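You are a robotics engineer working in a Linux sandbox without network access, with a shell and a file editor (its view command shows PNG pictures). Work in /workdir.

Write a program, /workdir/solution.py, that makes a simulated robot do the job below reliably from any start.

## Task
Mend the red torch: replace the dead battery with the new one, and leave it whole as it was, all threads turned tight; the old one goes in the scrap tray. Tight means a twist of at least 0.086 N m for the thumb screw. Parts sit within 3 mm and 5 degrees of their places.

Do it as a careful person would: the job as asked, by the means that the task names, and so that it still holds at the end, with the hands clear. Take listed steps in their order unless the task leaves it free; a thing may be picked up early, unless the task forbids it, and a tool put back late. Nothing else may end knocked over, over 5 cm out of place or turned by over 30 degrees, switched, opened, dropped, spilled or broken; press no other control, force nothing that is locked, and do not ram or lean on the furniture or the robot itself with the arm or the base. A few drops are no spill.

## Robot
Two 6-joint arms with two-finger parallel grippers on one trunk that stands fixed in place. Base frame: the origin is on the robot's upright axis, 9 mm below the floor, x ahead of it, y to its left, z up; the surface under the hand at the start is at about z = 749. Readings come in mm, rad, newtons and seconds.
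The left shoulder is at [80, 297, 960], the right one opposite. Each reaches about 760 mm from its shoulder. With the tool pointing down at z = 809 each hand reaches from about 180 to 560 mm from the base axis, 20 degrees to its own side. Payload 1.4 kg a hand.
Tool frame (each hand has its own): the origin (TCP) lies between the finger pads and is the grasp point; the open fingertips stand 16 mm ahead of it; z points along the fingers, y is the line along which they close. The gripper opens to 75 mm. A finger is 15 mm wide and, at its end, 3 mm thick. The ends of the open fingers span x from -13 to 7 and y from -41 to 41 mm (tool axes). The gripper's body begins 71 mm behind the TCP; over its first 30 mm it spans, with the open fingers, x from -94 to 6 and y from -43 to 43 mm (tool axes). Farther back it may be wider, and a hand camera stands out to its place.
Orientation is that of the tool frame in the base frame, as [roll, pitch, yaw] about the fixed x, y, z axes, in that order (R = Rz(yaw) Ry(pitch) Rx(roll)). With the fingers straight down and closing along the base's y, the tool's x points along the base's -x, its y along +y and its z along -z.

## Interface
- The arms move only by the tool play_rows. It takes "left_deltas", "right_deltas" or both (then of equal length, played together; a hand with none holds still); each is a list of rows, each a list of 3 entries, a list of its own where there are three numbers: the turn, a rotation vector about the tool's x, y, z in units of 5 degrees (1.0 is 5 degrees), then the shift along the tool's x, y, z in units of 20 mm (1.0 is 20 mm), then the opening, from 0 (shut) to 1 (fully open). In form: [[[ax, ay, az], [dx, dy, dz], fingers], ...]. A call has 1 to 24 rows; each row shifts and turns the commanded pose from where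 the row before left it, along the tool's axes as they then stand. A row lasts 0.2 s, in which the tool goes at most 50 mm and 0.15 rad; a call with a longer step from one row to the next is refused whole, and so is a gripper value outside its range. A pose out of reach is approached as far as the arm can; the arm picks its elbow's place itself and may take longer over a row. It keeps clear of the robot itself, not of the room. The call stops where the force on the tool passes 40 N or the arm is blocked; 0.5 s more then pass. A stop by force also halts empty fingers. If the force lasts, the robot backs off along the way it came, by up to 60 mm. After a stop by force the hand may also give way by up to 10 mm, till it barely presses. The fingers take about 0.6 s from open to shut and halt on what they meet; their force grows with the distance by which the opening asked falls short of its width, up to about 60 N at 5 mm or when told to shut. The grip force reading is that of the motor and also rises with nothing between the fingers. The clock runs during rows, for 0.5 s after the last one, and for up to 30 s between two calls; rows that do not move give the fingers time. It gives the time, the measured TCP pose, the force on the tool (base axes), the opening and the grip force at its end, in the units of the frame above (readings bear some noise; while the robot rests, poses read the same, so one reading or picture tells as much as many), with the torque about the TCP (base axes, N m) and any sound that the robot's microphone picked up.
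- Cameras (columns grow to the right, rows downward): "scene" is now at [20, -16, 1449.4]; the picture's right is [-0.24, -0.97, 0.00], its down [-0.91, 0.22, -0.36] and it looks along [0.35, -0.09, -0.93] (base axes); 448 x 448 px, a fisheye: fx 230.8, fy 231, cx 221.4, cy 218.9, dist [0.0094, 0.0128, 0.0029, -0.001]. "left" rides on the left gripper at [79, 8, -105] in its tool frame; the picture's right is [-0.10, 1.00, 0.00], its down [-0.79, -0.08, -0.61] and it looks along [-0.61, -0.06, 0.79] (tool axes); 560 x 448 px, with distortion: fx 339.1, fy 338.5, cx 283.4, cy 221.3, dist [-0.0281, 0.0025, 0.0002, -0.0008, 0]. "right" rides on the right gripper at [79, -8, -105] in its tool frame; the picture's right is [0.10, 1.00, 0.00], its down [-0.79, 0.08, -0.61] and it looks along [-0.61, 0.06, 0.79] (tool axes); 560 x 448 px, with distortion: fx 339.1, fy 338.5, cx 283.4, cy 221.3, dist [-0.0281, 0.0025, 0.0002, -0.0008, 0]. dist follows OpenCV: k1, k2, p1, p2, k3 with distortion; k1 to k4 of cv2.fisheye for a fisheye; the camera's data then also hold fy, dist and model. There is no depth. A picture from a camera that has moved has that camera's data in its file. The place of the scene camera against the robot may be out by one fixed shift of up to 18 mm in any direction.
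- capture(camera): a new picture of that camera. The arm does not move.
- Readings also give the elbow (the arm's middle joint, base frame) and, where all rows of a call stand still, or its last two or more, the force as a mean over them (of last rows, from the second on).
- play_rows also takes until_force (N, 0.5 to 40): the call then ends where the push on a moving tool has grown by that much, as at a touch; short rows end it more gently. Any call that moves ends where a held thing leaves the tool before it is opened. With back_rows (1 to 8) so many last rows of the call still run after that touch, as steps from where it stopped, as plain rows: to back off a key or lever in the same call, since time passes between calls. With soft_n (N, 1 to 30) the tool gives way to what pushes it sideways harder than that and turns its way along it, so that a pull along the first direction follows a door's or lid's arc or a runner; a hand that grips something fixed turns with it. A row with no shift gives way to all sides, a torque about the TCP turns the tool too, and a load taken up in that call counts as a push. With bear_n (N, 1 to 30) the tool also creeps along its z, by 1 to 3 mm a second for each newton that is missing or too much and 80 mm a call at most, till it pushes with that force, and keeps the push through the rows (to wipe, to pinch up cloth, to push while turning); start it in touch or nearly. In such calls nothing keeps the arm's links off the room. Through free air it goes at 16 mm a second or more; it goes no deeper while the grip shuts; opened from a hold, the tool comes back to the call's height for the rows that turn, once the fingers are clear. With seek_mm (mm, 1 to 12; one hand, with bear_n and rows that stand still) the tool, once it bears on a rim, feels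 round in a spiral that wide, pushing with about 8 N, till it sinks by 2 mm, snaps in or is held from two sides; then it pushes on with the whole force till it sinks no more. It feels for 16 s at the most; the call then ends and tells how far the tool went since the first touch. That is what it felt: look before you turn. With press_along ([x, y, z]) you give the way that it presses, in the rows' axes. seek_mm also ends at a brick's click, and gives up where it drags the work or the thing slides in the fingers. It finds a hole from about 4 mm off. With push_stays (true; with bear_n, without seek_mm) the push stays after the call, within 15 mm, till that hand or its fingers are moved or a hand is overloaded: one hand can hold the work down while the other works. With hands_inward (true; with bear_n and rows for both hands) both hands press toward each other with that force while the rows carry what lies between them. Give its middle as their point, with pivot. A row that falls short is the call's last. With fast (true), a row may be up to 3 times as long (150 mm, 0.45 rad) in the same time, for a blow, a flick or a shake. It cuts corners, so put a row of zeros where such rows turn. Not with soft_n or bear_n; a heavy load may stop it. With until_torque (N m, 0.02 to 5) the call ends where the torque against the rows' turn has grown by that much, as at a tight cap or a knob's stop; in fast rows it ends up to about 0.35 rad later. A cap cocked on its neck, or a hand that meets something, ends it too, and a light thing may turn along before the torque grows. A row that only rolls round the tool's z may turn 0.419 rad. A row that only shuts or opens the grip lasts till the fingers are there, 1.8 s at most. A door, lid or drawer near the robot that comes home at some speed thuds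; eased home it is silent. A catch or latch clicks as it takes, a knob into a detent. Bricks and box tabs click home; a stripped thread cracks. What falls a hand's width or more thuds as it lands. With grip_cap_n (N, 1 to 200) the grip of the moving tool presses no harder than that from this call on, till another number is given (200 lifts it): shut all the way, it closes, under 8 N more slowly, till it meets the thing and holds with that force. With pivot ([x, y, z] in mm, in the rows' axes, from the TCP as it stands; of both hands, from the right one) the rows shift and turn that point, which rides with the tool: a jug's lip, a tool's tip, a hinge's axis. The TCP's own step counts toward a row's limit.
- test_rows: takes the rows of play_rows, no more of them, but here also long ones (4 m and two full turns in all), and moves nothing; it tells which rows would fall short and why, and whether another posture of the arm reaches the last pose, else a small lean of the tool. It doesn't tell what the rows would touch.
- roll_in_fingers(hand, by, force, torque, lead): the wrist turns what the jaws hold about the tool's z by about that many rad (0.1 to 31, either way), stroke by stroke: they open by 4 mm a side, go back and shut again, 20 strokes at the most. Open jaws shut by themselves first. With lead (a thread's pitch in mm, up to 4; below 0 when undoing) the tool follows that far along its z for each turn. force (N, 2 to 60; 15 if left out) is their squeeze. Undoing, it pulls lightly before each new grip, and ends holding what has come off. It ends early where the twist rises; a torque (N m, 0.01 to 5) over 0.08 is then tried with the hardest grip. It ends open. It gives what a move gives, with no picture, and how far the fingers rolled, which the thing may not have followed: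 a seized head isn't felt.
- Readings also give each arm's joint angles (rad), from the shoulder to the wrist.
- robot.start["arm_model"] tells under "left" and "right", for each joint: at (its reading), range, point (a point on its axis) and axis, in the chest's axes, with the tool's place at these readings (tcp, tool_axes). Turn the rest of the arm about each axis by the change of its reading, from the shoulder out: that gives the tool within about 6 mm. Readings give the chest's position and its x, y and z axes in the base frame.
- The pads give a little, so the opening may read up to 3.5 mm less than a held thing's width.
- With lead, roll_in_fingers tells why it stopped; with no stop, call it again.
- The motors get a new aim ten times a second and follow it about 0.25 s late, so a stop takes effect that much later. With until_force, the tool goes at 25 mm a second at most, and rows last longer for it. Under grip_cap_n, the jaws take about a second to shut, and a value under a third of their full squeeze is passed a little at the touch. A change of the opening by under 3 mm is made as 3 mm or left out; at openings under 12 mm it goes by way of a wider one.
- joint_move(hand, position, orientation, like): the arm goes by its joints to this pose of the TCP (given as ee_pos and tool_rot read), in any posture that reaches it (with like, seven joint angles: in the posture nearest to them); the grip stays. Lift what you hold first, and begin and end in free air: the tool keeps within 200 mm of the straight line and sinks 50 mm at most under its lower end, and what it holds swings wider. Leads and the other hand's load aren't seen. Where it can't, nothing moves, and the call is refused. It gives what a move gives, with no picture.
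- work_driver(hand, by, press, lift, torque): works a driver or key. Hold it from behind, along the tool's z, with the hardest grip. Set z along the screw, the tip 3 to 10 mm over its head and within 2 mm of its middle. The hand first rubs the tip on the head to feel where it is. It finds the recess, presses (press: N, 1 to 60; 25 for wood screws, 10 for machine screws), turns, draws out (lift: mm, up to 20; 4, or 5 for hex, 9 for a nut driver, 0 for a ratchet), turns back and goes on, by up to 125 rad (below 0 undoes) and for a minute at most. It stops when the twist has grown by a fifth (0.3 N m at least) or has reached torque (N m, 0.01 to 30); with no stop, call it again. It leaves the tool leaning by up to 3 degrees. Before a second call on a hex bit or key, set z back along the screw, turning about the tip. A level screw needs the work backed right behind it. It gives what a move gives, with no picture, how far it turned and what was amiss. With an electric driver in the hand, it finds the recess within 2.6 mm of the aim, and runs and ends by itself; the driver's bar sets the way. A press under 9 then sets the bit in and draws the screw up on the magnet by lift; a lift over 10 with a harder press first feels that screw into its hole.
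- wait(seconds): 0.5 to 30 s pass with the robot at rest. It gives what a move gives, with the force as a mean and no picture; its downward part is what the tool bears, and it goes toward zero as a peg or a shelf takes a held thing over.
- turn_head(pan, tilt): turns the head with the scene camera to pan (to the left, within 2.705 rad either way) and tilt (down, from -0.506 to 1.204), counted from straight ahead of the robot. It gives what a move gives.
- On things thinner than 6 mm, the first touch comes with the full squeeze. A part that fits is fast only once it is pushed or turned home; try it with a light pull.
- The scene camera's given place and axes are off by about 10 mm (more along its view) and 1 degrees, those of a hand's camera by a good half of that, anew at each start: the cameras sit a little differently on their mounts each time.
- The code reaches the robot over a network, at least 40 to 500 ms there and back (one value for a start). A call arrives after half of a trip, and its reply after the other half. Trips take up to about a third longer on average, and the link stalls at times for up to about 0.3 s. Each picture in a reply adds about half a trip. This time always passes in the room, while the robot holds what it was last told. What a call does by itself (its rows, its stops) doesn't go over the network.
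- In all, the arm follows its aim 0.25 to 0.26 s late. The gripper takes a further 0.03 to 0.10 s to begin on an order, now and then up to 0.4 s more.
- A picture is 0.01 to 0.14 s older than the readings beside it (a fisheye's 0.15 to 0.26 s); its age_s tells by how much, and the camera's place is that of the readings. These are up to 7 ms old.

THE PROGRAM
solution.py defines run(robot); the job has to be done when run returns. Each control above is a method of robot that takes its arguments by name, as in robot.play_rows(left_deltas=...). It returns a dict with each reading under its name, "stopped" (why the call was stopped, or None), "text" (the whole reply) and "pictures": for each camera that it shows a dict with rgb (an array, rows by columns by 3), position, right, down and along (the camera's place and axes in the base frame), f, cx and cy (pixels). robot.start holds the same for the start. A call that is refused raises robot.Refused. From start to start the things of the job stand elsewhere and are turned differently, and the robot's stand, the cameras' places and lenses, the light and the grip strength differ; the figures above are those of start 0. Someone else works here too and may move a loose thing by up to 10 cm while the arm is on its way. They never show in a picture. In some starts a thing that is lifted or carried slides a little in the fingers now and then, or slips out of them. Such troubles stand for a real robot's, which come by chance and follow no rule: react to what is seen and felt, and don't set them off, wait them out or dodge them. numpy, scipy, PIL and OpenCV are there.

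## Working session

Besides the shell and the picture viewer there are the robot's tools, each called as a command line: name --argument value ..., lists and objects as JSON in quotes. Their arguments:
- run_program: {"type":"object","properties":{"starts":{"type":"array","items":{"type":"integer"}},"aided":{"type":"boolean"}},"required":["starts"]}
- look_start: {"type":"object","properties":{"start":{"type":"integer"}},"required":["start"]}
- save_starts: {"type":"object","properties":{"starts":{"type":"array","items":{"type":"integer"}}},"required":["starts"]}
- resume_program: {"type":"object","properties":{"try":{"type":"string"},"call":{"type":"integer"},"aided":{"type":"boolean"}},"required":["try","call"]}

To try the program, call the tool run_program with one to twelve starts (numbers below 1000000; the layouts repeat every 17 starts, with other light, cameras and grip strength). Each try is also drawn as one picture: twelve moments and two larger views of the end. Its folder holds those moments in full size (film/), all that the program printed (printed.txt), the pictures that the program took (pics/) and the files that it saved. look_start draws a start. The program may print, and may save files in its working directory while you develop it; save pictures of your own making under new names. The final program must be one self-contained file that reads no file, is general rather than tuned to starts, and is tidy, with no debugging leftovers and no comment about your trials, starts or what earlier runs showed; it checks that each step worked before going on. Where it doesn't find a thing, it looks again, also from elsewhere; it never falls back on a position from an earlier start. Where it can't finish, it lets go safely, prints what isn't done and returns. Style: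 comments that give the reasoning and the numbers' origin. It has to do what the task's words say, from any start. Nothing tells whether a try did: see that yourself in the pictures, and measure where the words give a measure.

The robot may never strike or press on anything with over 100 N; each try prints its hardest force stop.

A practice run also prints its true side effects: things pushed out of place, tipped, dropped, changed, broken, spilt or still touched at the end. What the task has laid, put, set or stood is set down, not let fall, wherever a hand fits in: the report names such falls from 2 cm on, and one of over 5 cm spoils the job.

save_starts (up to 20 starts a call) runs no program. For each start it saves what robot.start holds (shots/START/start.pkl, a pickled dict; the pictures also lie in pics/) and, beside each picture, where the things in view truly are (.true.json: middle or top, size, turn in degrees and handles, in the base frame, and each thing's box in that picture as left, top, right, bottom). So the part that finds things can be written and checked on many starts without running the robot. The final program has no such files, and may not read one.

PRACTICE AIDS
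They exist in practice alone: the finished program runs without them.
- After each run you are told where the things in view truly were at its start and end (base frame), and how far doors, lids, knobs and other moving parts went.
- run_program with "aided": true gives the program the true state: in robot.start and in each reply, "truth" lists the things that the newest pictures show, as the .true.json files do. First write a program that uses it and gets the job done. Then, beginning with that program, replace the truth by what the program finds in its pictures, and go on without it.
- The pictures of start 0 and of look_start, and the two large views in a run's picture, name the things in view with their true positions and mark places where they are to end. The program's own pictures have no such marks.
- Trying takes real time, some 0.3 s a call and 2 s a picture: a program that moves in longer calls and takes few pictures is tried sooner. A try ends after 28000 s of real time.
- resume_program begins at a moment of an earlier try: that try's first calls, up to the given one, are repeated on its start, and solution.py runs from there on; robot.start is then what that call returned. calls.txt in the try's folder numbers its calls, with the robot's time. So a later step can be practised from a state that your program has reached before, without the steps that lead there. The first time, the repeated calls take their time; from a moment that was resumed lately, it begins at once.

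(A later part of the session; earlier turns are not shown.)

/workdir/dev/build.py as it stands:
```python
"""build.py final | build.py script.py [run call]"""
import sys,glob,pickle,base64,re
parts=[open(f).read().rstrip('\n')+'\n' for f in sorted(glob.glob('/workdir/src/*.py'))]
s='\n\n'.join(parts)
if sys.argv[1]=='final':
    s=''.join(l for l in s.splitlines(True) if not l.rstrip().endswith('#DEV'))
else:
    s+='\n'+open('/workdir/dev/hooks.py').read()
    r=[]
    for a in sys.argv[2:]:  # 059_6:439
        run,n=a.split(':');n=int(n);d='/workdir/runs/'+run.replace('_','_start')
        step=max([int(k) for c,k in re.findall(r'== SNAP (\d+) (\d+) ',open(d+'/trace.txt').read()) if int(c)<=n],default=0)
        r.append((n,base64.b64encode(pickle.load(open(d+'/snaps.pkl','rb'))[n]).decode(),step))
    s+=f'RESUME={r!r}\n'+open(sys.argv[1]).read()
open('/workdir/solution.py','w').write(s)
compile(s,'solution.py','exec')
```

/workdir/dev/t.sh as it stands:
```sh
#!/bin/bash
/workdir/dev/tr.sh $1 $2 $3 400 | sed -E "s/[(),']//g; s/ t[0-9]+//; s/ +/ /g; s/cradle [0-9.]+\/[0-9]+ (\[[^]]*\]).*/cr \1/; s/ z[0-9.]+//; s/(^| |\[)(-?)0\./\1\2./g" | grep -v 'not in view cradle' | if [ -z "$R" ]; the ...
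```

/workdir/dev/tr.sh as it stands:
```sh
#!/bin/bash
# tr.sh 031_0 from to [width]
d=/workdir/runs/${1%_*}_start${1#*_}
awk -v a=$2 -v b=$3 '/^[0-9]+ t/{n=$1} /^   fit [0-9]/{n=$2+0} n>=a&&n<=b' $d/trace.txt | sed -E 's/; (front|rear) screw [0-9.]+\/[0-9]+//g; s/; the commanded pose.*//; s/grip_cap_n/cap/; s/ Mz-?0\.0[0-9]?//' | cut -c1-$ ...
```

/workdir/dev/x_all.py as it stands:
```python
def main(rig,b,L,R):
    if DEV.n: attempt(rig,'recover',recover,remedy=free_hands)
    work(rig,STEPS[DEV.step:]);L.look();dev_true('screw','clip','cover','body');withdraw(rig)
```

View /tmp/a.png

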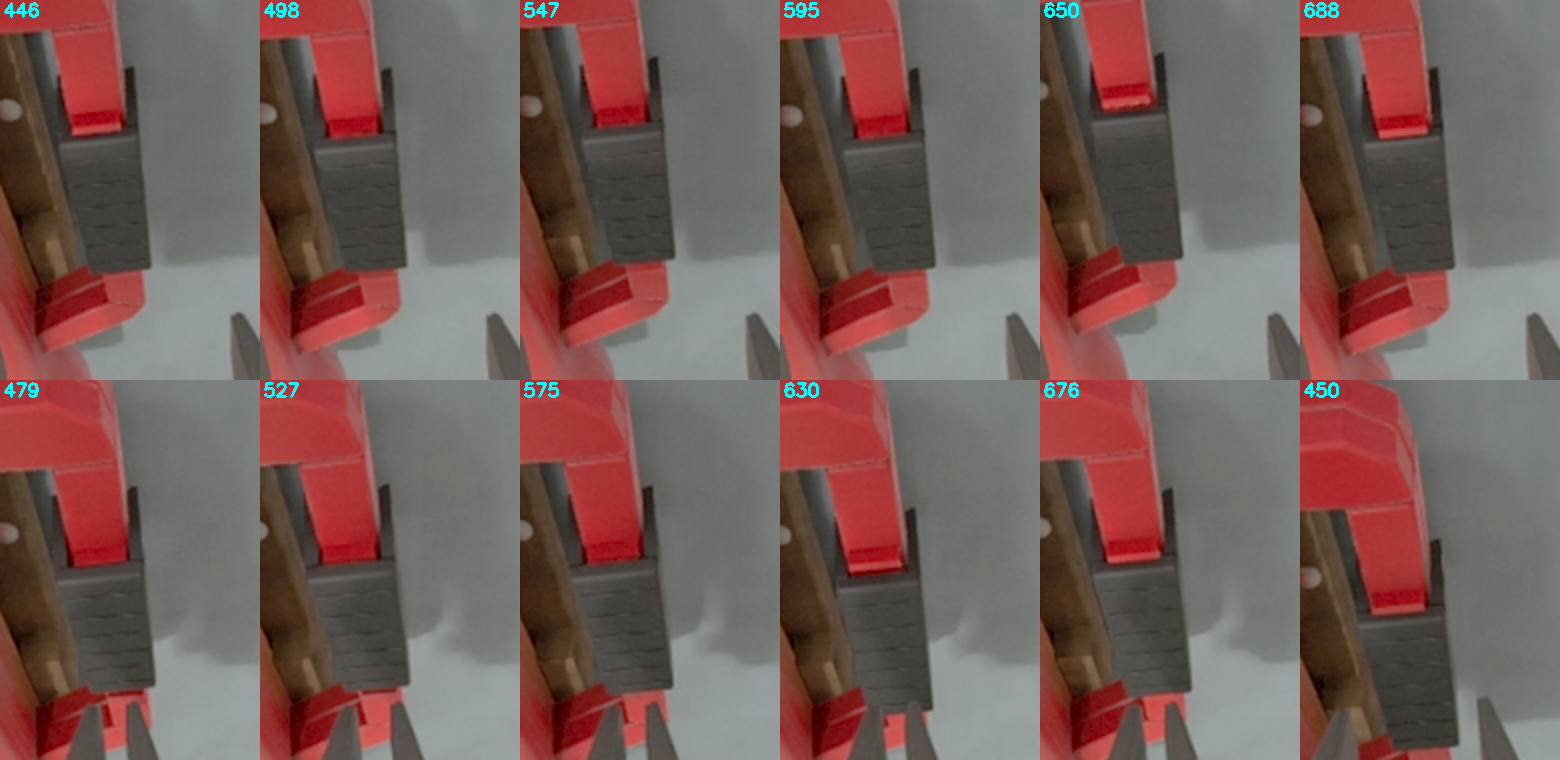

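```bash
cd /workdir && R=1 dev/t.sh 094_656 472 511 110 | grep -v "^ fit"; echo; R=1 dev/t.sh 086_606 436 474 110| grep -v "^ fit"
```

```text
472 L6 tip[-36.1 60.7 93.7] r[.4 27.6 -.2] push[.4 -.2 -.2] o51.7 g0 
 > clip .97 -2
 > plan clip left 0 24 0 0 0 9 -35 62 0
474 L5 tip[-36.0 61.4 88.8] r[.4 24.0 -.7] push[.0 -.0 .1] o27.7 g0 
476 L2 tip[-35.0 59.7 58.5] r[.3 23.2 -.6] push[.0 -.0 .6] o27.7 g0 
478 L1 tip[-31.5 61.8 63.5] r[-.1 24.0 .1] push[.1 .1 -.6] o27.7 g0 
479 L2 tip[-34.7 60.9 42.6] r[.1 23.6 -.1] push[.1 -.0 .3] o27.7 g0 
480 L1 tip[-31.4 61.9 46.8] r[-.1 24.2 .1] push[.0 .2 -.7] o27.7 g0 
481 L1 tip[-34.9 61.4 41.2] r[.1 23.6 -.0] push[-.1 -.2 .8] o27.7 g0 
482 L1 tip[-32.2 63.1 46.5] r[-.3 23.9 .3] push[.3 .1 -.7] o27.7 g0 
483 L2 cap=30 tip[-31.9 60.9 45.7] r[-.2 23.9 -.1] push[.0 .2 -.3] o17.5 g29 
 > hold 15 -39.0 -21.5 77.2 -122.0 3.2 -1.8
484 R20 tip[-14.2 -64.6 136.8] r[176.9 .2 -58.3] push[-.3 -3.2 1.2] o0.0 g38 
486 R4 tip[-36.4 -9.8 81.9] r[176.9 .3 -57.9] push[.3 -.1 -.1] o0.0 g38 
488 R1 tip[-38.2 -8.8 77.2] r[177.2 .1 -58.3] push[.3 .1 -.6] o0.0 g38 
489 R8 tip[-36.6 -12.4 66.5] r[177.1 -.4 -57.0] push[.4 2.7 -12.6] Mz0.11 o0.0 g38 
490 L4 tip[-29.8 61.1 43.7] r[.7 22.8 -1.1] push[1.0 .2 -.8] o17.5 g30 
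491 L4 tip[-30.9 61.1 41.8] r[.9 22.1 -1.0] push[1.2 -.0 -4.0] o17.5 g30 
492 L4 tip[-29.8 61.3 44.2] r[.5 22.7 -.6] push[1.1 -.1 -.7] Mz-0.1 o17.5 g30 
493 L6 tip[-33.9 61.9 43.6] r[-.1 24.5 -.5] push[-.6 -.0 .1] o17.5 g30 
494 L4 tip[-33.6 61.7 41.6] r[-.3 24.9 -.0] push[-1.2 -.4 -2.4] o17.5 g29 
495 L4 tip[-34.1 62.3 44.6] r[-.1 24.8 -.1] push[-.8 -.2 .1] o17.5 g29 
496 L4 tip[-32.2 60.3 41.3] r[.5 23.2 -.9] push[.3 -.0 -4.4] o17.5 g30 
497 L2 tip[-31.3 61.4 44.3] r[.6 23.2 -.9] push[.3 .2 -.9] o17.5 g30 
498 L2 tip[-30.4 62.2 41.7] r[.5 23.3 -.9] push[-.0 .0 -.2] o31.5 g0 
499 L2 tip[-34.4 61.2 69.5] r[-.0 28.0 -.4] push[-.3 -.2 .3] o31.5 g0 
500 L2 tip[-33.7 61.5 70.1] r[-.0 28.1 -.3] push[-.2 -.2 .1] o6.7 g0 
502 L1 tip[-33.7 62.4 65.9] r[.5 28.0 -.6] push[.2 .1 -.4] o6.7 g0 
503 L8 tip[-36.8 59.8 54.1] r[.4 27.5 -.8] push[.6 .2 -6.8] o6.7 g0 
504 L4 tip[-37.2 59.5 52.1] r[.7 27.2 -1.1] push[.6 .2 -10.4] o6.7 g0 {heard: snap}
505 L3 tip[-35.9 60.4 57.6] r[.6 27.9 -1.0] push[-.7 -.3 1.2] o6.7 g0 
506 R3 tip[-37.0 -7.9 81.9] r[176.8 .2 -58.6] push[.1 -.4 -.6] o0.0 g38 
507 R4 tip[-15.3 -67.0 136.1] r[177.0 .1 -58.3] push[.1 -1.0 .1] o0.0 g38 
508 R20 tip[273.2 -132.8 224.9] r[69.3 14.7 -.0] push[.1 .2 -.3] o75.0 g0 
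509 L2 tip[-38.0 59.6 78.5] r[.9 27.6 -1.5] push[-.2 .0 .8] o6.7 g0 
510 L3 tip[-35.1 60.9 92.2] r[.0 27.8 -.2] push[.1 .0 .1] o50.0 g0 
 > clip .96 -3
== SNAP 511 12 handles clip on 984 s
 > front screw right 40 16.77 200.77

436 L4 tip[-30.5 62.0 90.1] r[.1 -.2 -.4] push[.1 -.0 .9] o49.8 g0 
 > clip .95 -8
 > plan clip left 0 0 0 0 0 25 -30 62 0
438 L2 tip[-35.3 62.4 88.2] r[.2 .3 -.8] push[-.2 .2 .2] o30.0 g0 
440 L2 tip[-37.7 62.1 59.7] r[.0 -.1 -.3] push[.1 -.2 .0] o27.0 g0 
442 L2 tip[-36.6 61.8 42.2] r[.1 -.1 -.4] push[-.2 -.1 -.0] o27.0 g0 
443 L2 cap=30 tip[-36.8 61.5 42.3] r[-.1 -.4 -.5] push[.2 .1 -.3] o17.5 g29 
 > hold 15 -31.4 -20.7 77.2 14.3 -152.4 -84.5
444 R14 tip[-24.3 -67.4 134.6] r[10.9 -.0 57.8] push[-.1 .3 -.1] o0.0 g26 
446 R4 tip[-32.6 -9.3 80.2] r[10.6 .0 57.5] push[-.4 1.0 -.5] o0.0 g26 
448 R1 tip[-33.8 -7.9 76.7] r[10.8 .1 57.8] push[-.4 .9 -.4] o0.0 g27 
449 R8 tip[-32.9 -13.2 62.8] r[11.0 .2 56.3] push[-1.5 3.4 -13.4] o0.0 g27 
450 L5 tip[-29.1 61.2 42.9] r[.2 -1.5 -1.2] push[.8 .1 -.3] o17.5 g29 
451 L4 tip[-29.6 60.8 41.8] r[.3 -1.9 -1.3] push[1.1 .1 -3.6] o17.5 g28 
452 L4 tip[-29.4 62.1 44.0] r[.5 -1.8 -.9] push[1.2 .1 -.8] o17.5 g29 
453 L6 tip[-32.2 63.2 42.6] r[.1 .7 -.2] push[-.5 -.1 -.2] o17.5 g29 
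454 L4 tip[-32.1 63.3 40.3] r[.0 1.0 -.3] push[-.8 -.2 -2.7] o17.5 g28 
455 L4 tip[-35.0 63.2 44.7] r[.1 .5 -.6] push[-.3 .2 -.9] o17.5 g28 
456 L4 tip[-33.3 61.1 40.7] r[.0 -.5 -1.3] push[.0 .1 -3.9] Mz-0.13 o17.5 g29 
457 L2 tip[-34.3 62.7 42.3] r[.1 -.7 -1.1] push[.3 -.0 -.6] o17.5 g29 
458 L2 tip[-34.4 62.7 42.1] r[.1 -.6 -1.3] push[.2 .1 -.5] o31.5 g0 
459 L2 tip[-30.6 62.8 69.0] r[.5 -.4 -.6] push[.3 -.0 .3] o31.5 g0 
460 L2 tip[-29.7 63.4 73.1] r[.4 .1 -.3] push[-.0 .1 -1.1] o7.2 g0 
462 L1 tip[-30.0 61.7 62.8] r[-.0 -.1 -.8] push[.0 .0 .4] o7.2 g0 
463 L1 tip[-30.7 63.9 63.8] r[.2 .1 -.4] push[-.1 -.3 .3] o7.2 g0 
464 L1 tip[-29.0 61.7 65.4] r[.1 .1 -.7] push[-.1 .2 -.4] o7.2 g0 
465 L1 tip[-31.6 63.9 62.4] r[.2 -.0 -.6] push[-.0 -.3 .8] o7.2 g0 
466 L8 tip[-30.6 60.5 53.3] r[.2 -.3 -1.1] push[.2 .4 -6.5] o7.6 g0 
467 L4 tip[-29.9 59.5 52.0] r[.1 -.1 -1.1] push[-.1 .3 -10.0] o7.6 g0 
468 L4 tip[-30.8 60.8 50.7] r[.3 .0 -1.2] push[-.2 .2 -13.5] o7.6 g0 
469 L4 tip[-29.6 59.5 49.8] r[.1 -.1 -1.3] push[-.1 .2 -17.3] o7.6 g0 
470 L4 tip[-30.1 59.7 49.0] r[.2 -.1 -1.4] push[-.1 .1 -22.0] o7.6 g0 
471 L4 tip[-30.9 57.7 46.8] r[.0 -.4 -1.7] push[-.2 -.0 -26.3] o7.6 g0 
472 L8 tip[-30.9 61.2 62.3] r[.2 -.2 -.9] push[.1 .2 -.1] o7.2 g0 
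473 R5 tip[-34.8 -6.4 81.4] r[10.9 -.3 58.5] push[.7 -1.1 .3] o0.0 g27 
474 R4 tip[-22.8 -64.6 136.6] r[10.5 .0 58.1] push[.1 -.6 .3] o0.0 g27 
Trying to snap the handles clip on: the clip doesnt snap on.
 > at fit_clip
== SNAP 474 trouble 1139 s
```

```bash
cd /workdir && cp solution.py old/solution_095.py && cp -r src /tmp/src_095 && python3 dev/build.py dev/x_all.py
```

```text
(no output)
```

run_program --starts '[707,709,668,669,670,671,673,684,685,686]' --aided true

```text
start 707: the program ran to its end; ended at 1214 s after 789 calls; force stops 0; side effects: none; picture: runs/096_start707/film.png
truly, at the start (base frame, mm): new battery middle [633.0, -301.0, 754.0], turned -145.0 degrees; case cover middle [451.0, -87.0, 798.0], turned -84.0 degrees; grip clip middle [495.0, -46.0, 782.0], turned -84.0 degrees; thumb screw middle [426.0, 13.0, 797.0], turned -84.0 degrees; thumb screw middle [441.0, -128.0, 797.0], turned -84.0 degrees; scrap tray top [333.0, -297.0, 743.0], turned -84.0 degrees; brown mailer right outer wall middle [311.0, 355.0, 740.0], turned to -0.0 degrees (shut 90.0, open 0.0); scrap tray middle [333.0, -297.0, 751.0], turned -84.0 degrees; brown mailer middle [299.0, 469.0, 740.0], turned -84.0 degrees; brown mailer right wall top middle [314.0, 320.0, 740.0], turned to -0.0 degrees (shut 90.0, open 0.0); brown mailer right front ear middle [228.0, 359.0, 740.0], turned to -0.0 degrees (shut 90.0, open 0.0); brown mailer right back ear middle [391.0, 376.0, 740.0], turned to 0.0 degrees (shut 90.0, open 0.0); brown mailer front wall middle [217.0, 460.0, 740.0], turned to 0.0 degrees (shut 90.0, open 0.0); brown mailer right inner wall middle [318.0, 286.0, 740.0], turned to -0.0 degrees (shut 90.0, open 0.0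); brown mailer back wall middle [382.0, 478.0, 740.0], turned to -0.0 degrees (shut 90.0, open 0.0); brown mailer right lid wing middle [472.0, 392.0, 740.0], turned to 0.0 degrees (shut 90.0, open 0.0)
truly, at the end (base frame, mm): case cover middle [451.0, -87.0, 798.0], turned -84.0 degrees; grip clip middle [494.0, -46.0, 782.0], turned -84.0 degrees; thumb screw middle [425.0, 13.0, 797.0], turned -154.0 degrees; thumb screw middle [440.0, -128.0, 797.0], turned -168.0 degrees; dead battery middle [330.0, -301.0, 758.0], turned -84.0 degrees; scrap tray top [333.0, -297.0, 743.0], turned -84.0 degrees; brown mailer right outer wall middle [311.0, 355.0, 740.0], turned to -0.0 degrees (shut 90.0, open 0.0); brown mailer middle [299.0, 469.0, 740.0], turned -84.0 degrees; scrap tray middle [333.0, -297.0, 751.0], turned -84.0 degrees; brown mailer right wall top middle [314.0, 320.0, 740.0], turned to -0.0 degrees (shut 90.0, open 0.0); brown mailer right front ear middle [228.0, 359.0, 740.0], turned to -0.0 degrees (shut 90.0, open 0.0); brown mailer right back ear middle [391.0, 376.0, 740.0], turned to 0.0 degrees (shut 90.0, open 0.0); brown mailer front wall middle [217.0, 460.0, 740.0], turned to 0.0 degrees (shut 90.0, open 0.0); brown mailer back wall middle [382.0, 478.0, 740.0], turned to -0.0 degrees (shut 90.0, open 0.0); brown mailer right inner wall middle [318.0, 286.0, 740.0], turned to -0.0 degrees (shut 90.0, open 0.0); brown mailer right lid wing middle [472.0, 392.0, 740.0], turned to 0.0 degrees (shut 90.0, open 0.0)
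truly, parts that move: brown mailer right outer wall turns from 90 (shut) to 0 (open) degrees: -0 at the start, -0 to -0 on the way, -0 at the end; brown mailer right wall top turns from 90 (shut) to 0 (open) degrees: -0 at the start, -0 to -0 on the way, -0 at the end; brown mailer right front ear turns from 90 (shut) to 0 (open) degrees: -0 at the start, -0 to -0 on the way, -0 at the end; brown mailer right back ear turns from 90 (shut) to 0 (open) degrees: 0 at the start, 0 to 0 on the way, 0 at the end; brown mailer front wall turns from 90 (shut) to 0 (open) degrees: 0 at the start, 0 to 0 on the way, 0 at the end; brown mailer right inner wall turns from 90 (shut) to 0 (open) degrees: -0 at the start, -0 to -0 on the way, -0 at the end; brown mailer back wall turns from 90 (shut) to 0 (open) degrees: -0 at the start, -0 to -0 on the way, -0 at the end; brown mailer right lid wing turns from 90 (shut) to 0 (open) degrees: 0 at the start, 0 to 0 on the way, 0 at the end
502 the clip doesn't snap on

start 709: the program ran to its end; ended at 1361 s after 802 calls; force stops 0; side effects: none; picture: runs/096_start709/film.png
truly, at the start (base frame, mm): new battery middle [689.0, -47.0, 758.0], turned 102.0 degrees; case cover middle [491.0, 65.0, 802.0], turned -46.0 degrees; grip clip middle [500.0, 124.0, 786.0], turned -46.0 degrees; thumb screw middle [410.0, 128.0, 801.0], turned -46.0 degrees; scrap tray top [528.0, -173.0, 747.0], turned -46.0 degrees; brown mailer right inner wall middle [156.0, 276.0, 744.0], turned to -0.0 degrees (shut 90.0, open 0.0); torch body middle [491.0, 65.0, 779.0], turned -46.0 degrees; scrap tray middle [528.0, -173.0, 755.0], turned -46.0 degrees; brown mailer right lid wing middle [212.0, 454.0, 744.0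], turned to 0.0 degrees (shut 90.0, open 0.0); brown mailer back wall middle [87.0, 466.0, 744.0], turned to -0.0 degrees (shut 90.0, open 0.0)
truly, at the end (base frame, mm): case cover middle [491.0, 65.0, 802.0], turned -46.0 degrees; grip clip middle [500.0, 124.0, 786.0], turned -46.0 degrees; thumb screw middle [508.0, 26.0, 801.0], turned -51.0 degrees; dead battery middle [534.0, -182.0, 762.0], turned -46.0 degrees; scrap tray top [528.0, -173.0, 747.0], turned -46.0 degrees; brown mailer right lid wing middle [212.0, 454.0, 744.0], turned to 0.0 degrees (shut 90.0, open 0.0); brown mailer tuck flap middle [201.0, 577.0, 744.0], turned to -0.0 degrees (shut 90.0, open 0.0); brown mailer lid middle [146.0, 523.0, 744.0], turned to -0.0 degrees (shut 90.0, open 0.0); brown mailer right inner wall middle [156.0, 276.0, 744.0], turned to -0.0 degrees (shut 90.0, open 0.0); brown mailer back wall middle [87.0, 466.0, 744.0], turned to -0.0 degrees (shut 90.0, open 0.0); leaflet middle [328.0, 720.0, 875.0], turned -46.0 degrees; brown mailer left lid wing middle [79.0, 591.0, 744.0], turned to 0.0 degrees (shut 90.0, open 0.0); brown mailer left back ear middle [15.0, 539.0, 744.0], turned to 0.0 degrees (shut 90.0, open 0.0); scrap tray middle [528.0, -173.0, 755.0], turned -46.0 degrees; brown mailer left outer wall middle [-52.0, 491.0, 744.0], turned to -0.0 degrees (shut 90.0, open 0.0)
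truly, parts that move: brown mailer right inner wall turns from 90 (shut) to 0 (open) degrees: -0 at the start, -0 to -0 on the way, -0 at the end; brown mailer right lid wing turns from 90 (shut) to 0 (open) degrees: 0 at the start, 0 to 0 on the way, 0 at the end; brown mailer back wall turns from 90 (shut) to 0 (open) degrees: -0 at the start, -0 to -0 on the way, -0 at the end; brown mailer tuck flap turns from 90 (shut) to 0 (open) degrees: -0 at the start, -0 to -0 on the way, -0 at the end; brown mailer lid turns from 90 (shut) to 0 (open) degrees: -0 at the start, -0 to -0 on the way, -0 at the end; brown mailer left lid wing turns from 90 (shut) to 0 (open) degrees: 0 at the start, 0 to 0 on the way, 0 at the end; brown mailer left back ear turns from 90 (shut) to 0 (open) degrees: 0 at the start, 0 to 0 on the way, 0 at the end; brown mailer left outer wall turns from 90 (shut) to 0 (open) degrees: -0 at the start, -0 to -0 on the way, -0 at the end

start 668: the program ran to its end; ended at 1018 s after 690 calls; force stops 0; side effects: none; picture: runs/096_start668/film.png
truly, at the start (base frame, mm): new battery middle [726.0, 39.0, 761.0], turned 139.0 degrees; case cover middle [472.0, 122.0, 805.0], turned -40.0 degrees; grip clip middle [475.0, 182.0, 789.0], turned -40.0 degrees; thumb screw middle [385.0, 176.0, 804.0], turned -40.0 degrees; thumb screw middle [494.0, 85.0, 804.0], turned -40.0 degrees; scrap tray top [610.0, -43.0, 750.0], turned 24.0 degrees; torch body middle [472.0, 122.0, 783.0], turned -40.0 degrees; leaflet middle [587.0, 375.0, 879.0], turned -51.0 degrees; scrap tray middle [610.0, -43.0, 758.0], turned 24.0 degrees; brown mailer back wall middle [27.0, 477.0, 747.0], turned to -0.0 degrees (shut 90.0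, open 0.0)
truly, at the end (base frame, mm): case cover middle [472.0, 122.0, 805.0], turned -40.0 degrees; grip clip middle [474.0, 182.0, 789.0], turned -39.0 degrees; thumb screw middle [384.0, 176.0, 804.0], turned -145.0 degrees; thumb screw middle [493.0, 85.0, 804.0], turned -106.0 degrees; dead battery middle [607.0, -44.0, 765.0], turned 24.0 degrees; scrap tray top [610.0, -43.0, 750.0], turned 24.0 degrees; leaflet middle [587.0, 375.0, 879.0], turned -51.0 degrees; brown mailer tuck flap middle [129.0, 599.0, 747.0], turned to -0.0 degrees (shut 90.0, open 0.0); brown mailer lid middle [79.0, 539.0, 747.0], turned to -0.0 degrees (shut 90.0, open 0.0); brown mailer back wall middle [27.0, 477.0, 747.0], turned to -0.0 degrees (shut 90.0, open 0.0); leaflet middle [239.0, 756.0, 879.0], turned -40.0 degrees; brown mailer middle [-26.0, 413.0, 747.0], turned -40.0 degrees; torch body middle [472.0, 122.0, 783.0], turned -40.0 degrees; brown mailer left lid wing middle [6.0, 600.0, 747.0], turned to 0.0 degrees (shut 90.0, open 0.0)
truly, parts that move: brown mailer back wall turns from 90 (shut) to 0 (open) degrees: -0 at the start, -0 to -0 on the way, -0 at the end; brown mailer tuck flap turns from 90 (shut) to 0 (open) degrees: -0 at the start, -0 to -0 on the way, -0 at the end; brown mailer lid turns from 90 (shut) to 0 (open) degrees: -0 at the start, -0 to -0 on the way, -0 at the end; brown mailer left lid wing turns from 90 (shut) to 0 (open) degrees: 0 at the start, 0 to 0 on the way, 0 at the end; brown mailer right lid wing turns from 90 (shut) to 0 (open) degrees: 0 at the start, 0 to 0 on the way, 0 at the end; brown mailer left back ear turns from 90 (shut) to 0 (open) degrees: 0 at the start, 0 to 0 on the way, 0 at the end; brown mailer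 right inner wall turns from 90 (shut) to 0 (open) degrees: -0 at the start, -0 to -0 on the way, -0 at the end; brown mailer right wall top turns from 90 (shut) to 0 (open) degrees: -0 at the start, -0 to -0 on the way, -0 at the end

start 669: the program ran to its end; ended at 1388 s after 820 calls; force stops 0; side effects: none; picture: runs/096_start669/film.png
truly, at the start (base frame, mm): new battery middle [681.0, 5.0, 763.0], turned -63.0 degrees; case cover middle [473.0, 33.0, 807.0], turned -48.0 degrees; grip clip middle [483.0, 92.0, 791.0], turned -48.0 degrees; thumb screw middle [393.0, 99.0, 806.0], turned -48.0 degrees; thumb screw middle [489.0, -6.0, 806.0], turned -48.0 degrees; scrap tray top [502.0, -205.0, 752.0], turned -48.0 degrees; torch body middle [473.0, 33.0, 784.0], turned -48.0 degrees; scrap tray middle [502.0, -205.0, 760.0], turned -48.0 degrees; brown mailer right lid wing middle [205.0, 431.0, 749.0], turned to 0.0 degrees (shut 90.0, open 0.0); leaflet middle [668.0, 290.0, 880.0], turned -51.0 degrees
truly, at the end (base frame, mm): case cover middle [472.0, 33.0, 807.0], turned -48.0 degrees; grip clip middle [483.0, 92.0, 791.0], turned -47.0 degrees; thumb screw middle [488.0, -6.0, 806.0], turned -8.0 degrees; dead battery middle [502.0, -208.0, 767.0], turned -48.0 degrees; scrap tray top [502.0, -205.0, 752.0], turned -48.0 degrees; brown mailer right lid wing middle [205.0, 431.0, 749.0], turned to 0.0 degrees (shut 90.0, open 0.0); brown mailer tuck flap middle [198.0, 553.0, 749.0], turned to -0.0 degrees (shut 90.0, open 0.0); brown mailer lid middle [141.0, 501.0, 749.0], turned to -0.0 degrees (shut 90.0, open 0.0); leaflet middle [328.0, 693.0, 880.0], turned -48.0 degrees; brown mailer left lid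 wing middle [76.0, 571.0, 749.0], turned to 0.0 degrees (shut 90.0, open 0.0); scrap tray middle [502.0, -205.0, 760.0], turned -48.0 degrees; brown mailer left back ear middle [10.0, 521.0, 749.0], turned to 0.0 degrees (shut 90.0, open 0.0); leaflet middle [668.0, 290.0, 880.0], turned -51.0 degrees; brown mailer front wall middle [-41.0, 334.0, 749.0], turned to 0.0 degrees (shut 90.0, open 0.0); brown mailer left outer wall middle [-58.0, 475.0, 749.0], turned to -0.0 degrees (shut 90.0, open 0.0)
truly, parts that move: brown mailer right lid wing turns from 90 (shut) to 0 (open) degrees: 0 at the start, 0 to 0 on the way, 0 at the end; brown mailer tuck flap turns from 90 (shut) to 0 (open) degrees: -0 at the start, -0 to -0 on the way, -0 at the end; brown mailer lid turns from 90 (shut) to 0 (open) degrees: -0 at the start, -0 to -0 on the way, -0 at the end; brown mailer left lid wing turns from 90 (shut) to 0 (open) degrees: 0 at the start, 0 to 0 on the way, 0 at the end; brown mailer left back ear turns from 90 (shut) to 0 (open) degrees: 0 at the start, 0 to 0 on the way, 0 at the end; brown mailer front wall turns from 90 (shut) to 0 (open) degrees: 0 at the start, 0 to 0 on the way, 0 at the end; brown mailer right inner wall turns from 90 (shut) to 0 (open) degrees: -0 at the start, -0 to -0 on the way, -0 at the end; brown mailer left outer wall turns from 90 (shut) to 0 (open) degrees: -0 at the start, -0 to -0 on the way, -0 at the end
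233  stopped in row 10 (left hand): the held thing left the tool

start 670: the program ran to its end; ended at 943 s after 649 calls; force stops 0; side effects: none; picture: runs/096_start670/film.png
truly, at the start (base frame, mm): new battery middle [569.0, -101.0, 756.0], turned -81.0 degrees; case cover middle [427.0, 72.0, 801.0], turned -46.0 degrees; grip clip middle [436.0, 131.0, 784.0], turned -46.0 degrees; thumb screw middle [345.0, 134.0, 800.0], turned -46.0 degrees; thumb screw middle [445.0, 33.0, 800.0], turned -46.0 degrees; scrap tray top [465.0, -166.0, 745.0], turned -46.0 degrees; torch body middle [427.0, 72.0, 778.0], turned -46.0 degrees; scrap tray middle [465.0, -166.0, 754.0], turned -46.0 degrees; leaflet middle [616.0, 268.0, 874.0], turned -57.0 degrees
truly, at the end (base frame, mm): case cover middle [426.0, 72.0, 801.0], turned -45.0 degrees; grip clip middle [435.0, 131.0, 784.0], turned -46.0 degrees; thumb screw middle [345.0, 134.0, 800.0], turned -178.0 degrees; thumb screw middle [444.0, 33.0, 800.0], turned -70.0 degrees; dead battery middle [466.0, -169.0, 760.0], turned -45.0 degrees; scrap tray top [465.0, -166.0, 745.0], turned -46.0 degrees; brown mailer tuck flap middle [134.0, 582.0, 743.0], turned to -0.0 degrees (shut 90.0, open 0.0); leaflet middle [260.0, 726.0, 874.0], turned -46.0 degrees; brown mailer lid middle [79.0, 527.0, 743.0], turned to -0.0 degrees (shut 90.0, open 0.0); leaflet middle [616.0, 268.0, 874.0], turned -57.0 degrees; scrap tray middle [465.0, -166.0, 754.0], turned -46.0 degrees; brown mailer back wall middle [21.0, 470.0, 743.0], turned to -0.0 degrees (shut 90.0, open 0.0); brown mailer left lid wing middle [12.0, 595.0, 743.0], turned to 0.0 degrees (shut 90.0, open 0.0); brown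 mailer middle [-38.0, 412.0, 743.0], turned -46.0 degrees; torch body middle [426.0, 72.0, 778.0], turned -46.0 degrees; brown mailer left back ear middle [-52.0, 542.0, 743.0], turned to 0.0 degrees (shut 90.0, open 0.0)
truly, parts that move: brown mailer tuck flap turns from 90 (shut) to 0 (open) degrees: -0 at the start, -0 to -0 on the way, -0 at the end; brown mailer lid turns from 90 (shut) to 0 (open) degrees: -0 at the start, -0 to -0 on the way, -0 at the end; brown mailer back wall turns from 90 (shut) to 0 (open) degrees: -0 at the start, -0 to -0 on the way, -0 at the end; brown mailer left lid wing turns from 90 (shut) to 0 (open) degrees: 0 at the start, 0 to 0 on the way, 0 at the end; brown mailer right lid wing turns from 90 (shut) to 0 (open) degrees: 0 at the start, 0 to 0 on the way, 0 at the end; brown mailer right inner wall turns from 90 (shut) to 0 (open) degrees: -0 at the start, -0 to -0 on the way, -0 at the end; brown mailer right back ear turns from 90 (shut) to 0 (open) degrees: 0 at the start, 0 to 0 on the way, 0 at the end; brown mailer front wall turns from 90 (shut) to 0 (open) degrees: 0 at the start, 0 to 0 on the way, 0 at the end

start 671: the program ran to its end; ended at 1021 s after 707 calls; force stops 0; side effects: none; picture: runs/096_start671/film.png
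truly, at the start (base frame, mm): new battery middle [467.0, 218.0, 751.0], turned -5.0 degrees; case cover middle [386.0, 132.0, 795.0], turned -44.0 degrees; grip clip middle [393.0, 191.0, 779.0], turned -44.0 degrees; thumb screw middle [302.0, 192.0, 794.0], turned -44.0 degrees; thumb screw middle [405.0, 94.0, 794.0], turned -44.0 degrees; scrap tray top [581.0, -4.0, 740.0], turned -3.0 degrees; torch body middle [386.0, 132.0, 773.0], turned -44.0 degrees; leaflet middle [603.0, 346.0, 868.0], turned -47.0 degrees; scrap tray middle [581.0, -4.0, 748.0], turned -3.0 degrees
truly, at the end (base frame, mm): case cover middle [385.0, 132.0, 795.0], turned -44.0 degrees; grip clip middle [392.0, 191.0, 779.0], turned -44.0 degrees; thumb screw middle [404.0, 94.0, 794.0], turned -142.0 degrees; dead battery middle [580.0, -7.0, 755.0], turned -2.0 degrees; scrap tray top [581.0, -4.0, 740.0], turned -3.0 degrees; leaflet middle [603.0, 346.0, 868.0], turned -47.0 degrees; torch body middle [385.0, 132.0, 773.0], turned -44.0 degrees; brown mailer tuck flap middle [77.0, 632.0, 737.0], turned to -0.0 degrees (shut 90.0, open 0.0); brown mailer lid middle [23.0, 576.0, 737.0], turned to -0.0 degrees (shut 90.0, open 0.0); leaflet middle [198.0, 781.0, 868.0], turned -44.0 degrees; brown mailer back wall middle [-33.0, 517.0, 737.0], turned to -0.0 degrees (shut 90.0, open 0.0); scrap tray middle [581.0, -4.0, 748.0], turned -3.0 degrees
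truly, parts that move: brown mailer tuck flap turns from 90 (shut) to 0 (open) degrees: -0 at the start, -0 to -0 on the way, -0 at the end; brown mailer lid turns from 90 (shut) to 0 (open) degrees: -0 at the start, -0 to -0 on the way, -0 at the end; brown mailer back wall turns from 90 (shut) to 0 (open) degrees: -0 at the start, -0 to -0 on the way, -0 at the end; brown mailer right lid wing turns from 90 (shut) to 0 (open) degrees: 0 at the start, 0 to 0 on the way, 0 at the end; brown mailer front wall turns from 90 (shut) to 0 (open) degrees: 0 at the start, 0 to 0 on the way, 0 at the end; brown mailer left lid wing turns from 90 (shut) to 0 (open) degrees: 0 at the start, 0 to 0 on the way, 0 at the end; brown mailer left back ear turns from 90 (shut) to 0 (open) degrees: 0 at the start, 0 to 0 on the way, 0 at the end

start 673: the program ran to its end; ended at 259 s after 166 calls; force stops 0; side effects: none; picture: runs/096_start673/film.png
truly, at the start (base frame, mm): new battery middle [668.0, 164.0, 750.0], turned -100.0 degrees; case cover middle [388.0, 187.0, 794.0], turned -39.0 degrees; grip clip middle [390.0, 247.0, 778.0], turned -39.0 degrees; thumb screw middle [300.0, 240.0, 793.0], turned -39.0 degrees; thumb screw middle [410.0, 151.0, 793.0], turned -39.0 degrees; scrap tray top [452.0, -45.0, 739.0], turned -39.0 degrees; torch body middle [388.0, 187.0, 771.0], turned -39.0 degrees; leaflet middle [494.0, 424.0, 867.0], turned -44.0 degrees; scrap tray middle [452.0, -45.0, 747.0], turned -39.0 degrees; brown mailer right lid wing middle [64.0, 540.0, 736.0], turned to 0.0 degrees (shut 90.0, open 0.0); brown mailer right front ear middle [-85.0, 345.0, 736.0], turned to -0.0 degrees (shut 90.0, open 0.0)
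truly, at the end (base frame, mm): new battery middle [668.0, 164.0, 750.0], turned -100.0 degrees; case cover middle [388.0, 187.0, 794.0], turned -39.0 degrees; grip clip middle [389.0, 247.0, 778.0], turned -39.0 degrees; thumb screw middle [257.0, 396.0, 761.0], turned -3.0 degrees; thumb screw middle [295.0, 365.0, 761.0], turned -100.0 degrees; scrap tray top [452.0, -45.0, 739.0], turned -39.0 degrees; leaflet middle [494.0, 424.0, 867.0], turned -44.0 degrees; brown mailer right lid wing middle [64.0, 540.0, 736.0], turned to 0.0 degrees (shut 90.0, open 0.0); torch body middle [388.0, 188.0, 771.0], turned -39.0 degrees; scrap tray middle [452.0, -45.0, 747.0], turned -39.0 degrees; brown mailer lid middle [-9.0, 600.0, 736.0], turned to -0.0 degrees (shut 90.0, open 0.0); brown mailer tuck flap middle [39.0, 661.0, 736.0], turned to -0.0 degrees (shut 90.0, open 0.0); brown mailer right front ear middle [-85.0, 345.0, 736.0], turned to -0.0 degrees (shut 90.0, open 0.0); brown mailer back wall middle [-61.0, 537.0, 736.0], turned to -0.0 degrees (shut 90.0, open 0.0); brown mailer middle [-113.0, 473.0, 736.0], turned -39.0 degrees; leaflet middle [148.0, 818.0, 867.0], turned -39.0 degrees
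truly, parts that move: brown mailer right lid wing turns from 90 (shut) to 0 (open) degrees: 0 at the start, 0 to 0 on the way, 0 at the end; brown mailer right front ear turns from 90 (shut) to 0 (open) degrees: -0 at the start, -0 to -0 on the way, -0 at the end; brown mailer tuck flap turns from 90 (shut) to 0 (open) degrees: -0 at the start, -0 to -0 on the way, -0 at the end; brown mailer lid turns from 90 (shut) to 0 (open) degrees: -0 at the start, -0 to -0 on the way, -0 at the end; brown mailer back wall turns from 90 (shut) to 0 (open) degrees: -0 at the start, -0 to -0 on the way, -0 at the end; brown mailer front wall turns from 90 (shut) to 0 (open) degrees: 0 at the start, 0 to 0 on the way, 0 at the end
158 nd can take the cover from where it is to where it has to go
162 nd can take the cover from where it is to where it has to go
164 nd can take the cover from where it is to where it has to go
166 nd can take the cover from where it is to where it has to go
FAILED RuntimeError('too many')

start 684: the program ran to its end; ended at 979 s after 622 calls; force stops 0; side effects: none; picture: runs/096_start684/film.png
truly, at the start (base frame, mm): new battery middle [581.0, -5.0, 750.0], turned 52.0 degrees; case cover middle [421.0, 136.0, 794.0], turned -46.0 degrees; grip clip middle [430.0, 195.0, 778.0], turned -46.0 degrees; thumb screw middle [340.0, 200.0, 793.0], turned -46.0 degrees; scrap tray top [456.0, -102.0, 739.0], turned -46.0 degrees; brown mailer right lid wing middle [144.0, 527.0, 736.0], turned to 0.0 degrees (shut 90.0, open 0.0); brown mailer lid middle [78.0, 596.0, 736.0], turned to -0.0 degrees (shut 90.0, open 0.0); brown mailer tuck flap middle [134.0, 650.0, 736.0], turned to -0.0 degrees (shut 90.0, open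 0.0); scrap tray middle [456.0, -102.0, 747.0], turned -46.0 degrees; torch body middle [421.0, 136.0, 772.0], turned -46.0 degrees; brown mailer back wall middle [20.0, 540.0, 736.0], turned to -0.0 degrees (shut 90.0, open 0.0); leaflet middle [261.0, 792.0, 867.0], turned -46.0 degrees; brown mailer middle [-40.0, 482.0, 736.0], turned -46.0 degrees; brown mailer left lid wing middle [12.0, 664.0, 736.0], turned to 0.0 degrees (shut 90.0, open 0.0); brown mailer left back ear middle [-53.0, 612.0, 736.0], turned to 0.0 degrees (shut 90.0, open 0.0); brown mailer front wall middle [-100.0, 425.0, 736.0], turned to 0.0 degrees (shut 90.0, open 0.0)
truly, at the end (base frame, mm): case cover middle [420.0, 136.0, 794.0], turned -46.0 degrees; grip clip middle [429.0, 195.0, 778.0], turned -46.0 degrees; thumb screw middle [437.0, 97.0, 793.0], turned 176.0 degrees; dead battery middle [456.0, -103.0, 754.0], turned -46.0 degrees; scrap tray top [456.0, -102.0, 739.0], turned -46.0 degrees; brown mailer right lid wing middle [144.0, 527.0, 736.0], turned to 0.0 degrees (shut 90.0, open 0.0); scrap tray middle [456.0, -102.0, 747.0], turned -46.0 degrees; brown mailer tuck flap middle [134.0, 650.0, 736.0], turned to -0.0 degrees (shut 90.0, open 0.0); brown mailer lid middle [78.0, 596.0, 736.0], turned to -0.0 degrees (shut 90.0, open 0.0); brown mailer back wall middle [20.0, 540.0, 736.0], turned to -0.0 degrees (shut 90.0, open 0.0); torch body middle [420.0, 136.0, 772.0], turned -46.0 degrees; leaflet middle [261.0, 792.0, 867.0], turned -46.0 degrees; brown mailer middle [-40.0, 482.0, 736.0], turned -46.0 degrees
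truly, parts that move: brown mailer right lid wing turns from 90 (shut) to 0 (open) degrees: 0 at the start, 0 to 0 on the way, 0 at the end; brown mailer lid turns from 90 (shut) to 0 (open) degrees: -0 at the start, -0 to -0 on the way, -0 at the end; brown mailer tuck flap turns from 90 (shut) to 0 (open) degrees: -0 at the start, -0 to -0 on the way, -0 at the end; brown mailer back wall turns from 90 (shut) to 0 (open) degrees: -0 at the start, -0 to -0 on the way, -0 at the end; brown mailer left lid wing turns from 90 (shut) to 0 (open) degrees: 0 at the start, 0 to 0 on the way, 0 at the end; brown mailer left back ear turns from 90 (shut) to 0 (open) degrees: 0 at the start, 0 to 0 on the way, 0 at the end; brown mailer front wall turns from 90 (shut) to 0 (open) degrees: 0 at the start, 0 to 0 on the way, 0 at the end; brown mailer right inner wall turns from 90 (shut) to 0 (open) degrees: -0 at the start, -0 to -0 on the way, -0 at the end

start 685: the program ran to its end; ended at 960 s after 697 calls; force stops 0; side effects: none; picture: runs/096_start685/film.png
truly, at the start (base frame, mm): new battery middle [726.0, 39.0, 764.0], turned 139.0 degrees; case cover middle [472.0, 122.0, 809.0], turned -40.0 degrees; grip clip middle [475.0, 181.0, 792.0], turned -40.0 degrees; thumb screw middle [385.0, 176.0, 808.0], turned -40.0 degrees; thumb screw middle [494.0, 85.0, 808.0], turned -40.0 degrees; scrap tray top [610.0, -43.0, 753.0], turned 24.0 degrees; torch body middle [472.0, 122.0, 786.0], turned -40.0 degrees; leaflet middle [587.0, 375.0, 882.0], turned -51.0 degrees; scrap tray middle [610.0, -43.0, 762.0], turned 24.0 degrees
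truly, at the end (base frame, mm): case cover middle [472.0, 122.0, 809.0], turned -40.0 degrees; grip clip middle [474.0, 182.0, 792.0], turned -40.0 degrees; thumb screw middle [384.0, 176.0, 808.0], turned -137.0 degrees; thumb screw middle [493.0, 85.0, 808.0], turned -111.0 degrees; dead battery middle [609.0, -44.0, 768.0], turned 24.0 degrees; scrap tray top [610.0, -43.0, 753.0], turned 24.0 degrees; brown mailer right lid wing middle [152.0, 479.0, 751.0], turned to 0.0 degrees (shut 90.0, open 0.0); leaflet middle [587.0, 375.0, 882.0], turned -51.0 degrees; brown mailer tuck flap middle [129.0, 599.0, 751.0], turned to -0.0 degrees (shut 90.0, open 0.0); brown mailer lid middle [79.0, 539.0, 751.0], turned to -0.0 degrees (shut 90.0, open 0.0); brown mailer back wall middle [27.0, 477.0, 751.0], turned to -0.0 degrees (shut 90.0, open 0.0); leaflet middle [239.0, 756.0, 882.0], turned -40.0 degrees; brown mailer middle [-26.0, 413.0, 751.0], turned -40.0 degrees; torch body middle [472.0, 122.0, 786.0], turned -40.0 degrees; brown mailer left lid wing middle [6.0, 600.0, 751.0], turned to 0.0 degrees (shut 90.0, open 0.0)
truly, parts that move: brown mailer tuck flap turns from 90 (shut) to 0 (open) degrees: -0 at the start, -0 to -0 on the way, -0 at the end; brown mailer lid turns from 90 (shut) to 0 (open) degrees: -0 at the start, -0 to -0 on the way, -0 at the end; brown mailer back wall turns from 90 (shut) to 0 (open) degrees: -0 at the start, -0 to -0 on the way, -0 at the end; brown mailer left lid wing turns from 90 (shut) to 0 (open) degrees: 0 at the start, 0 to 0 on the way, 0 at the end; brown mailer left back ear turns from 90 (shut) to 0 (open) degrees: 0 at the start, 0 to 0 on the way, 0 at the end; brown mailer right lid wing turns from 90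 (shut) to 0 (open) degrees: 0 at the start, 0 to 0 on the way, 0 at the end; brown mailer right inner wall turns from 90 (shut) to 0 (open) degrees: -0 at the start, -0 to -0 on the way, -0 at the end; brown mailer right wall top turns from 90 (shut) to 0 (open) degrees: -0 at the start, -0 to -0 on the way, -0 at the end

start 686: the program ran to its end; ended at 1096 s after 746 calls; force stops 0; side effects: none; picture: runs/096_start686/film.png
truly, at the start (base frame, mm): new battery middle [681.0, 5.0, 762.0], turned -63.0 degrees; case cover middle [473.0, 33.0, 807.0], turned -48.0 degrees; grip clip middle [483.0, 92.0, 790.0], turned -48.0 degrees; thumb screw middle [393.0, 99.0, 806.0], turned -48.0 degrees; thumb screw middle [489.0, -6.0, 806.0], turned -48.0 degrees; scrap tray top [502.0, -205.0, 751.0], turned -48.0 degrees; torch body middle [473.0, 33.0, 784.0], turned -48.0 degrees; brown mailer right inner wall middle [144.0, 254.0, 749.0], turned to -0.0 degrees (shut 90.0, open 0.0); scrap tray middle [502.0, -205.0, 760.0], turned -48.0 degrees; brown mailer right lid wing middle [205.0, 431.0, 749.0], turned to 0.0 degrees (shut 90.0, open 0.0); leaflet middle [668.0, 290.0, 880.0], turned -51.0 degrees
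truly, at the end (base frame, mm): case cover middle [473.0, 33.0, 807.0], turned -48.0 degrees; grip clip middle [484.0, 91.0, 790.0], turned -48.0 degrees; thumb screw middle [394.0, 99.0, 806.0], turned -155.0 degrees; thumb screw middle [489.0, -7.0, 806.0], turned -56.0 degrees; dead battery middle [498.0, -208.0, 766.0], turned -47.0 degrees; scrap tray top [502.0, -205.0, 751.0], turned -48.0 degrees; brown mailer right lid wing middle [205.0, 431.0, 749.0], turned to 0.0 degrees (shut 90.0, open 0.0); brown mailer tuck flap middle [198.0, 553.0, 749.0], turned to -0.0 degrees (shut 90.0, open 0.0); brown mailer lid middle [141.0, 501.0, 749.0], turned to -0.0 degrees (shut 90.0, open 0.0); leaflet middle [328.0, 693.0, 880.0], turned -48.0 degrees; brown mailer right inner wall middle [144.0, 254.0, 749.0], turned to -0.0 degrees (shut 90.0, open 0.0); scrap tray middle [502.0, -205.0, 760.0], turned -48.0 degrees; brown mailer left back ear middle [10.0, 521.0, 749.0], turned to 0.0 degrees (shut 90.0, open 0.0); leaflet middle [668.0, 290.0, 880.0], turned -51.0 degrees
truly, parts that move: brown mailer right inner wall turns from 90 (shut) to 0 (open) degrees: -0 at the start, -0 to -0 on the way, -0 at the end; brown mailer right lid wing turns from 90 (shut) to 0 (open) degrees: 0 at the start, 0 to 0 on the way, 0 at the end; brown mailer tuck flap turns from 90 (shut) to 0 (open) degrees: -0 at the start, -0 to -0 on the way, -0 at the end; brown mailer lid turns from 90 (shut) to 0 (open) degrees: -0 at the start, -0 to -0 on the way, -0 at the end; brown mailer back wall turns from 90 (shut) to 0 (open) degrees: -0 at the start, -0 to -0 on the way, -0 at the end; brown mailer left lid wing turns from 90 (shut) to 0 (open) degrees: 0 at the start, 0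 to 0 on the way, 0 at the end; brown mailer left back ear turns from 90 (shut) to 0 (open) degrees: 0 at the start, 0 to 0 on the way, 0 at the end; brown mailer right wall top turns from 90 (shut) to 0 (open) degrees: -0 at the start, -0 to -0 on the way, -0 at the end
```

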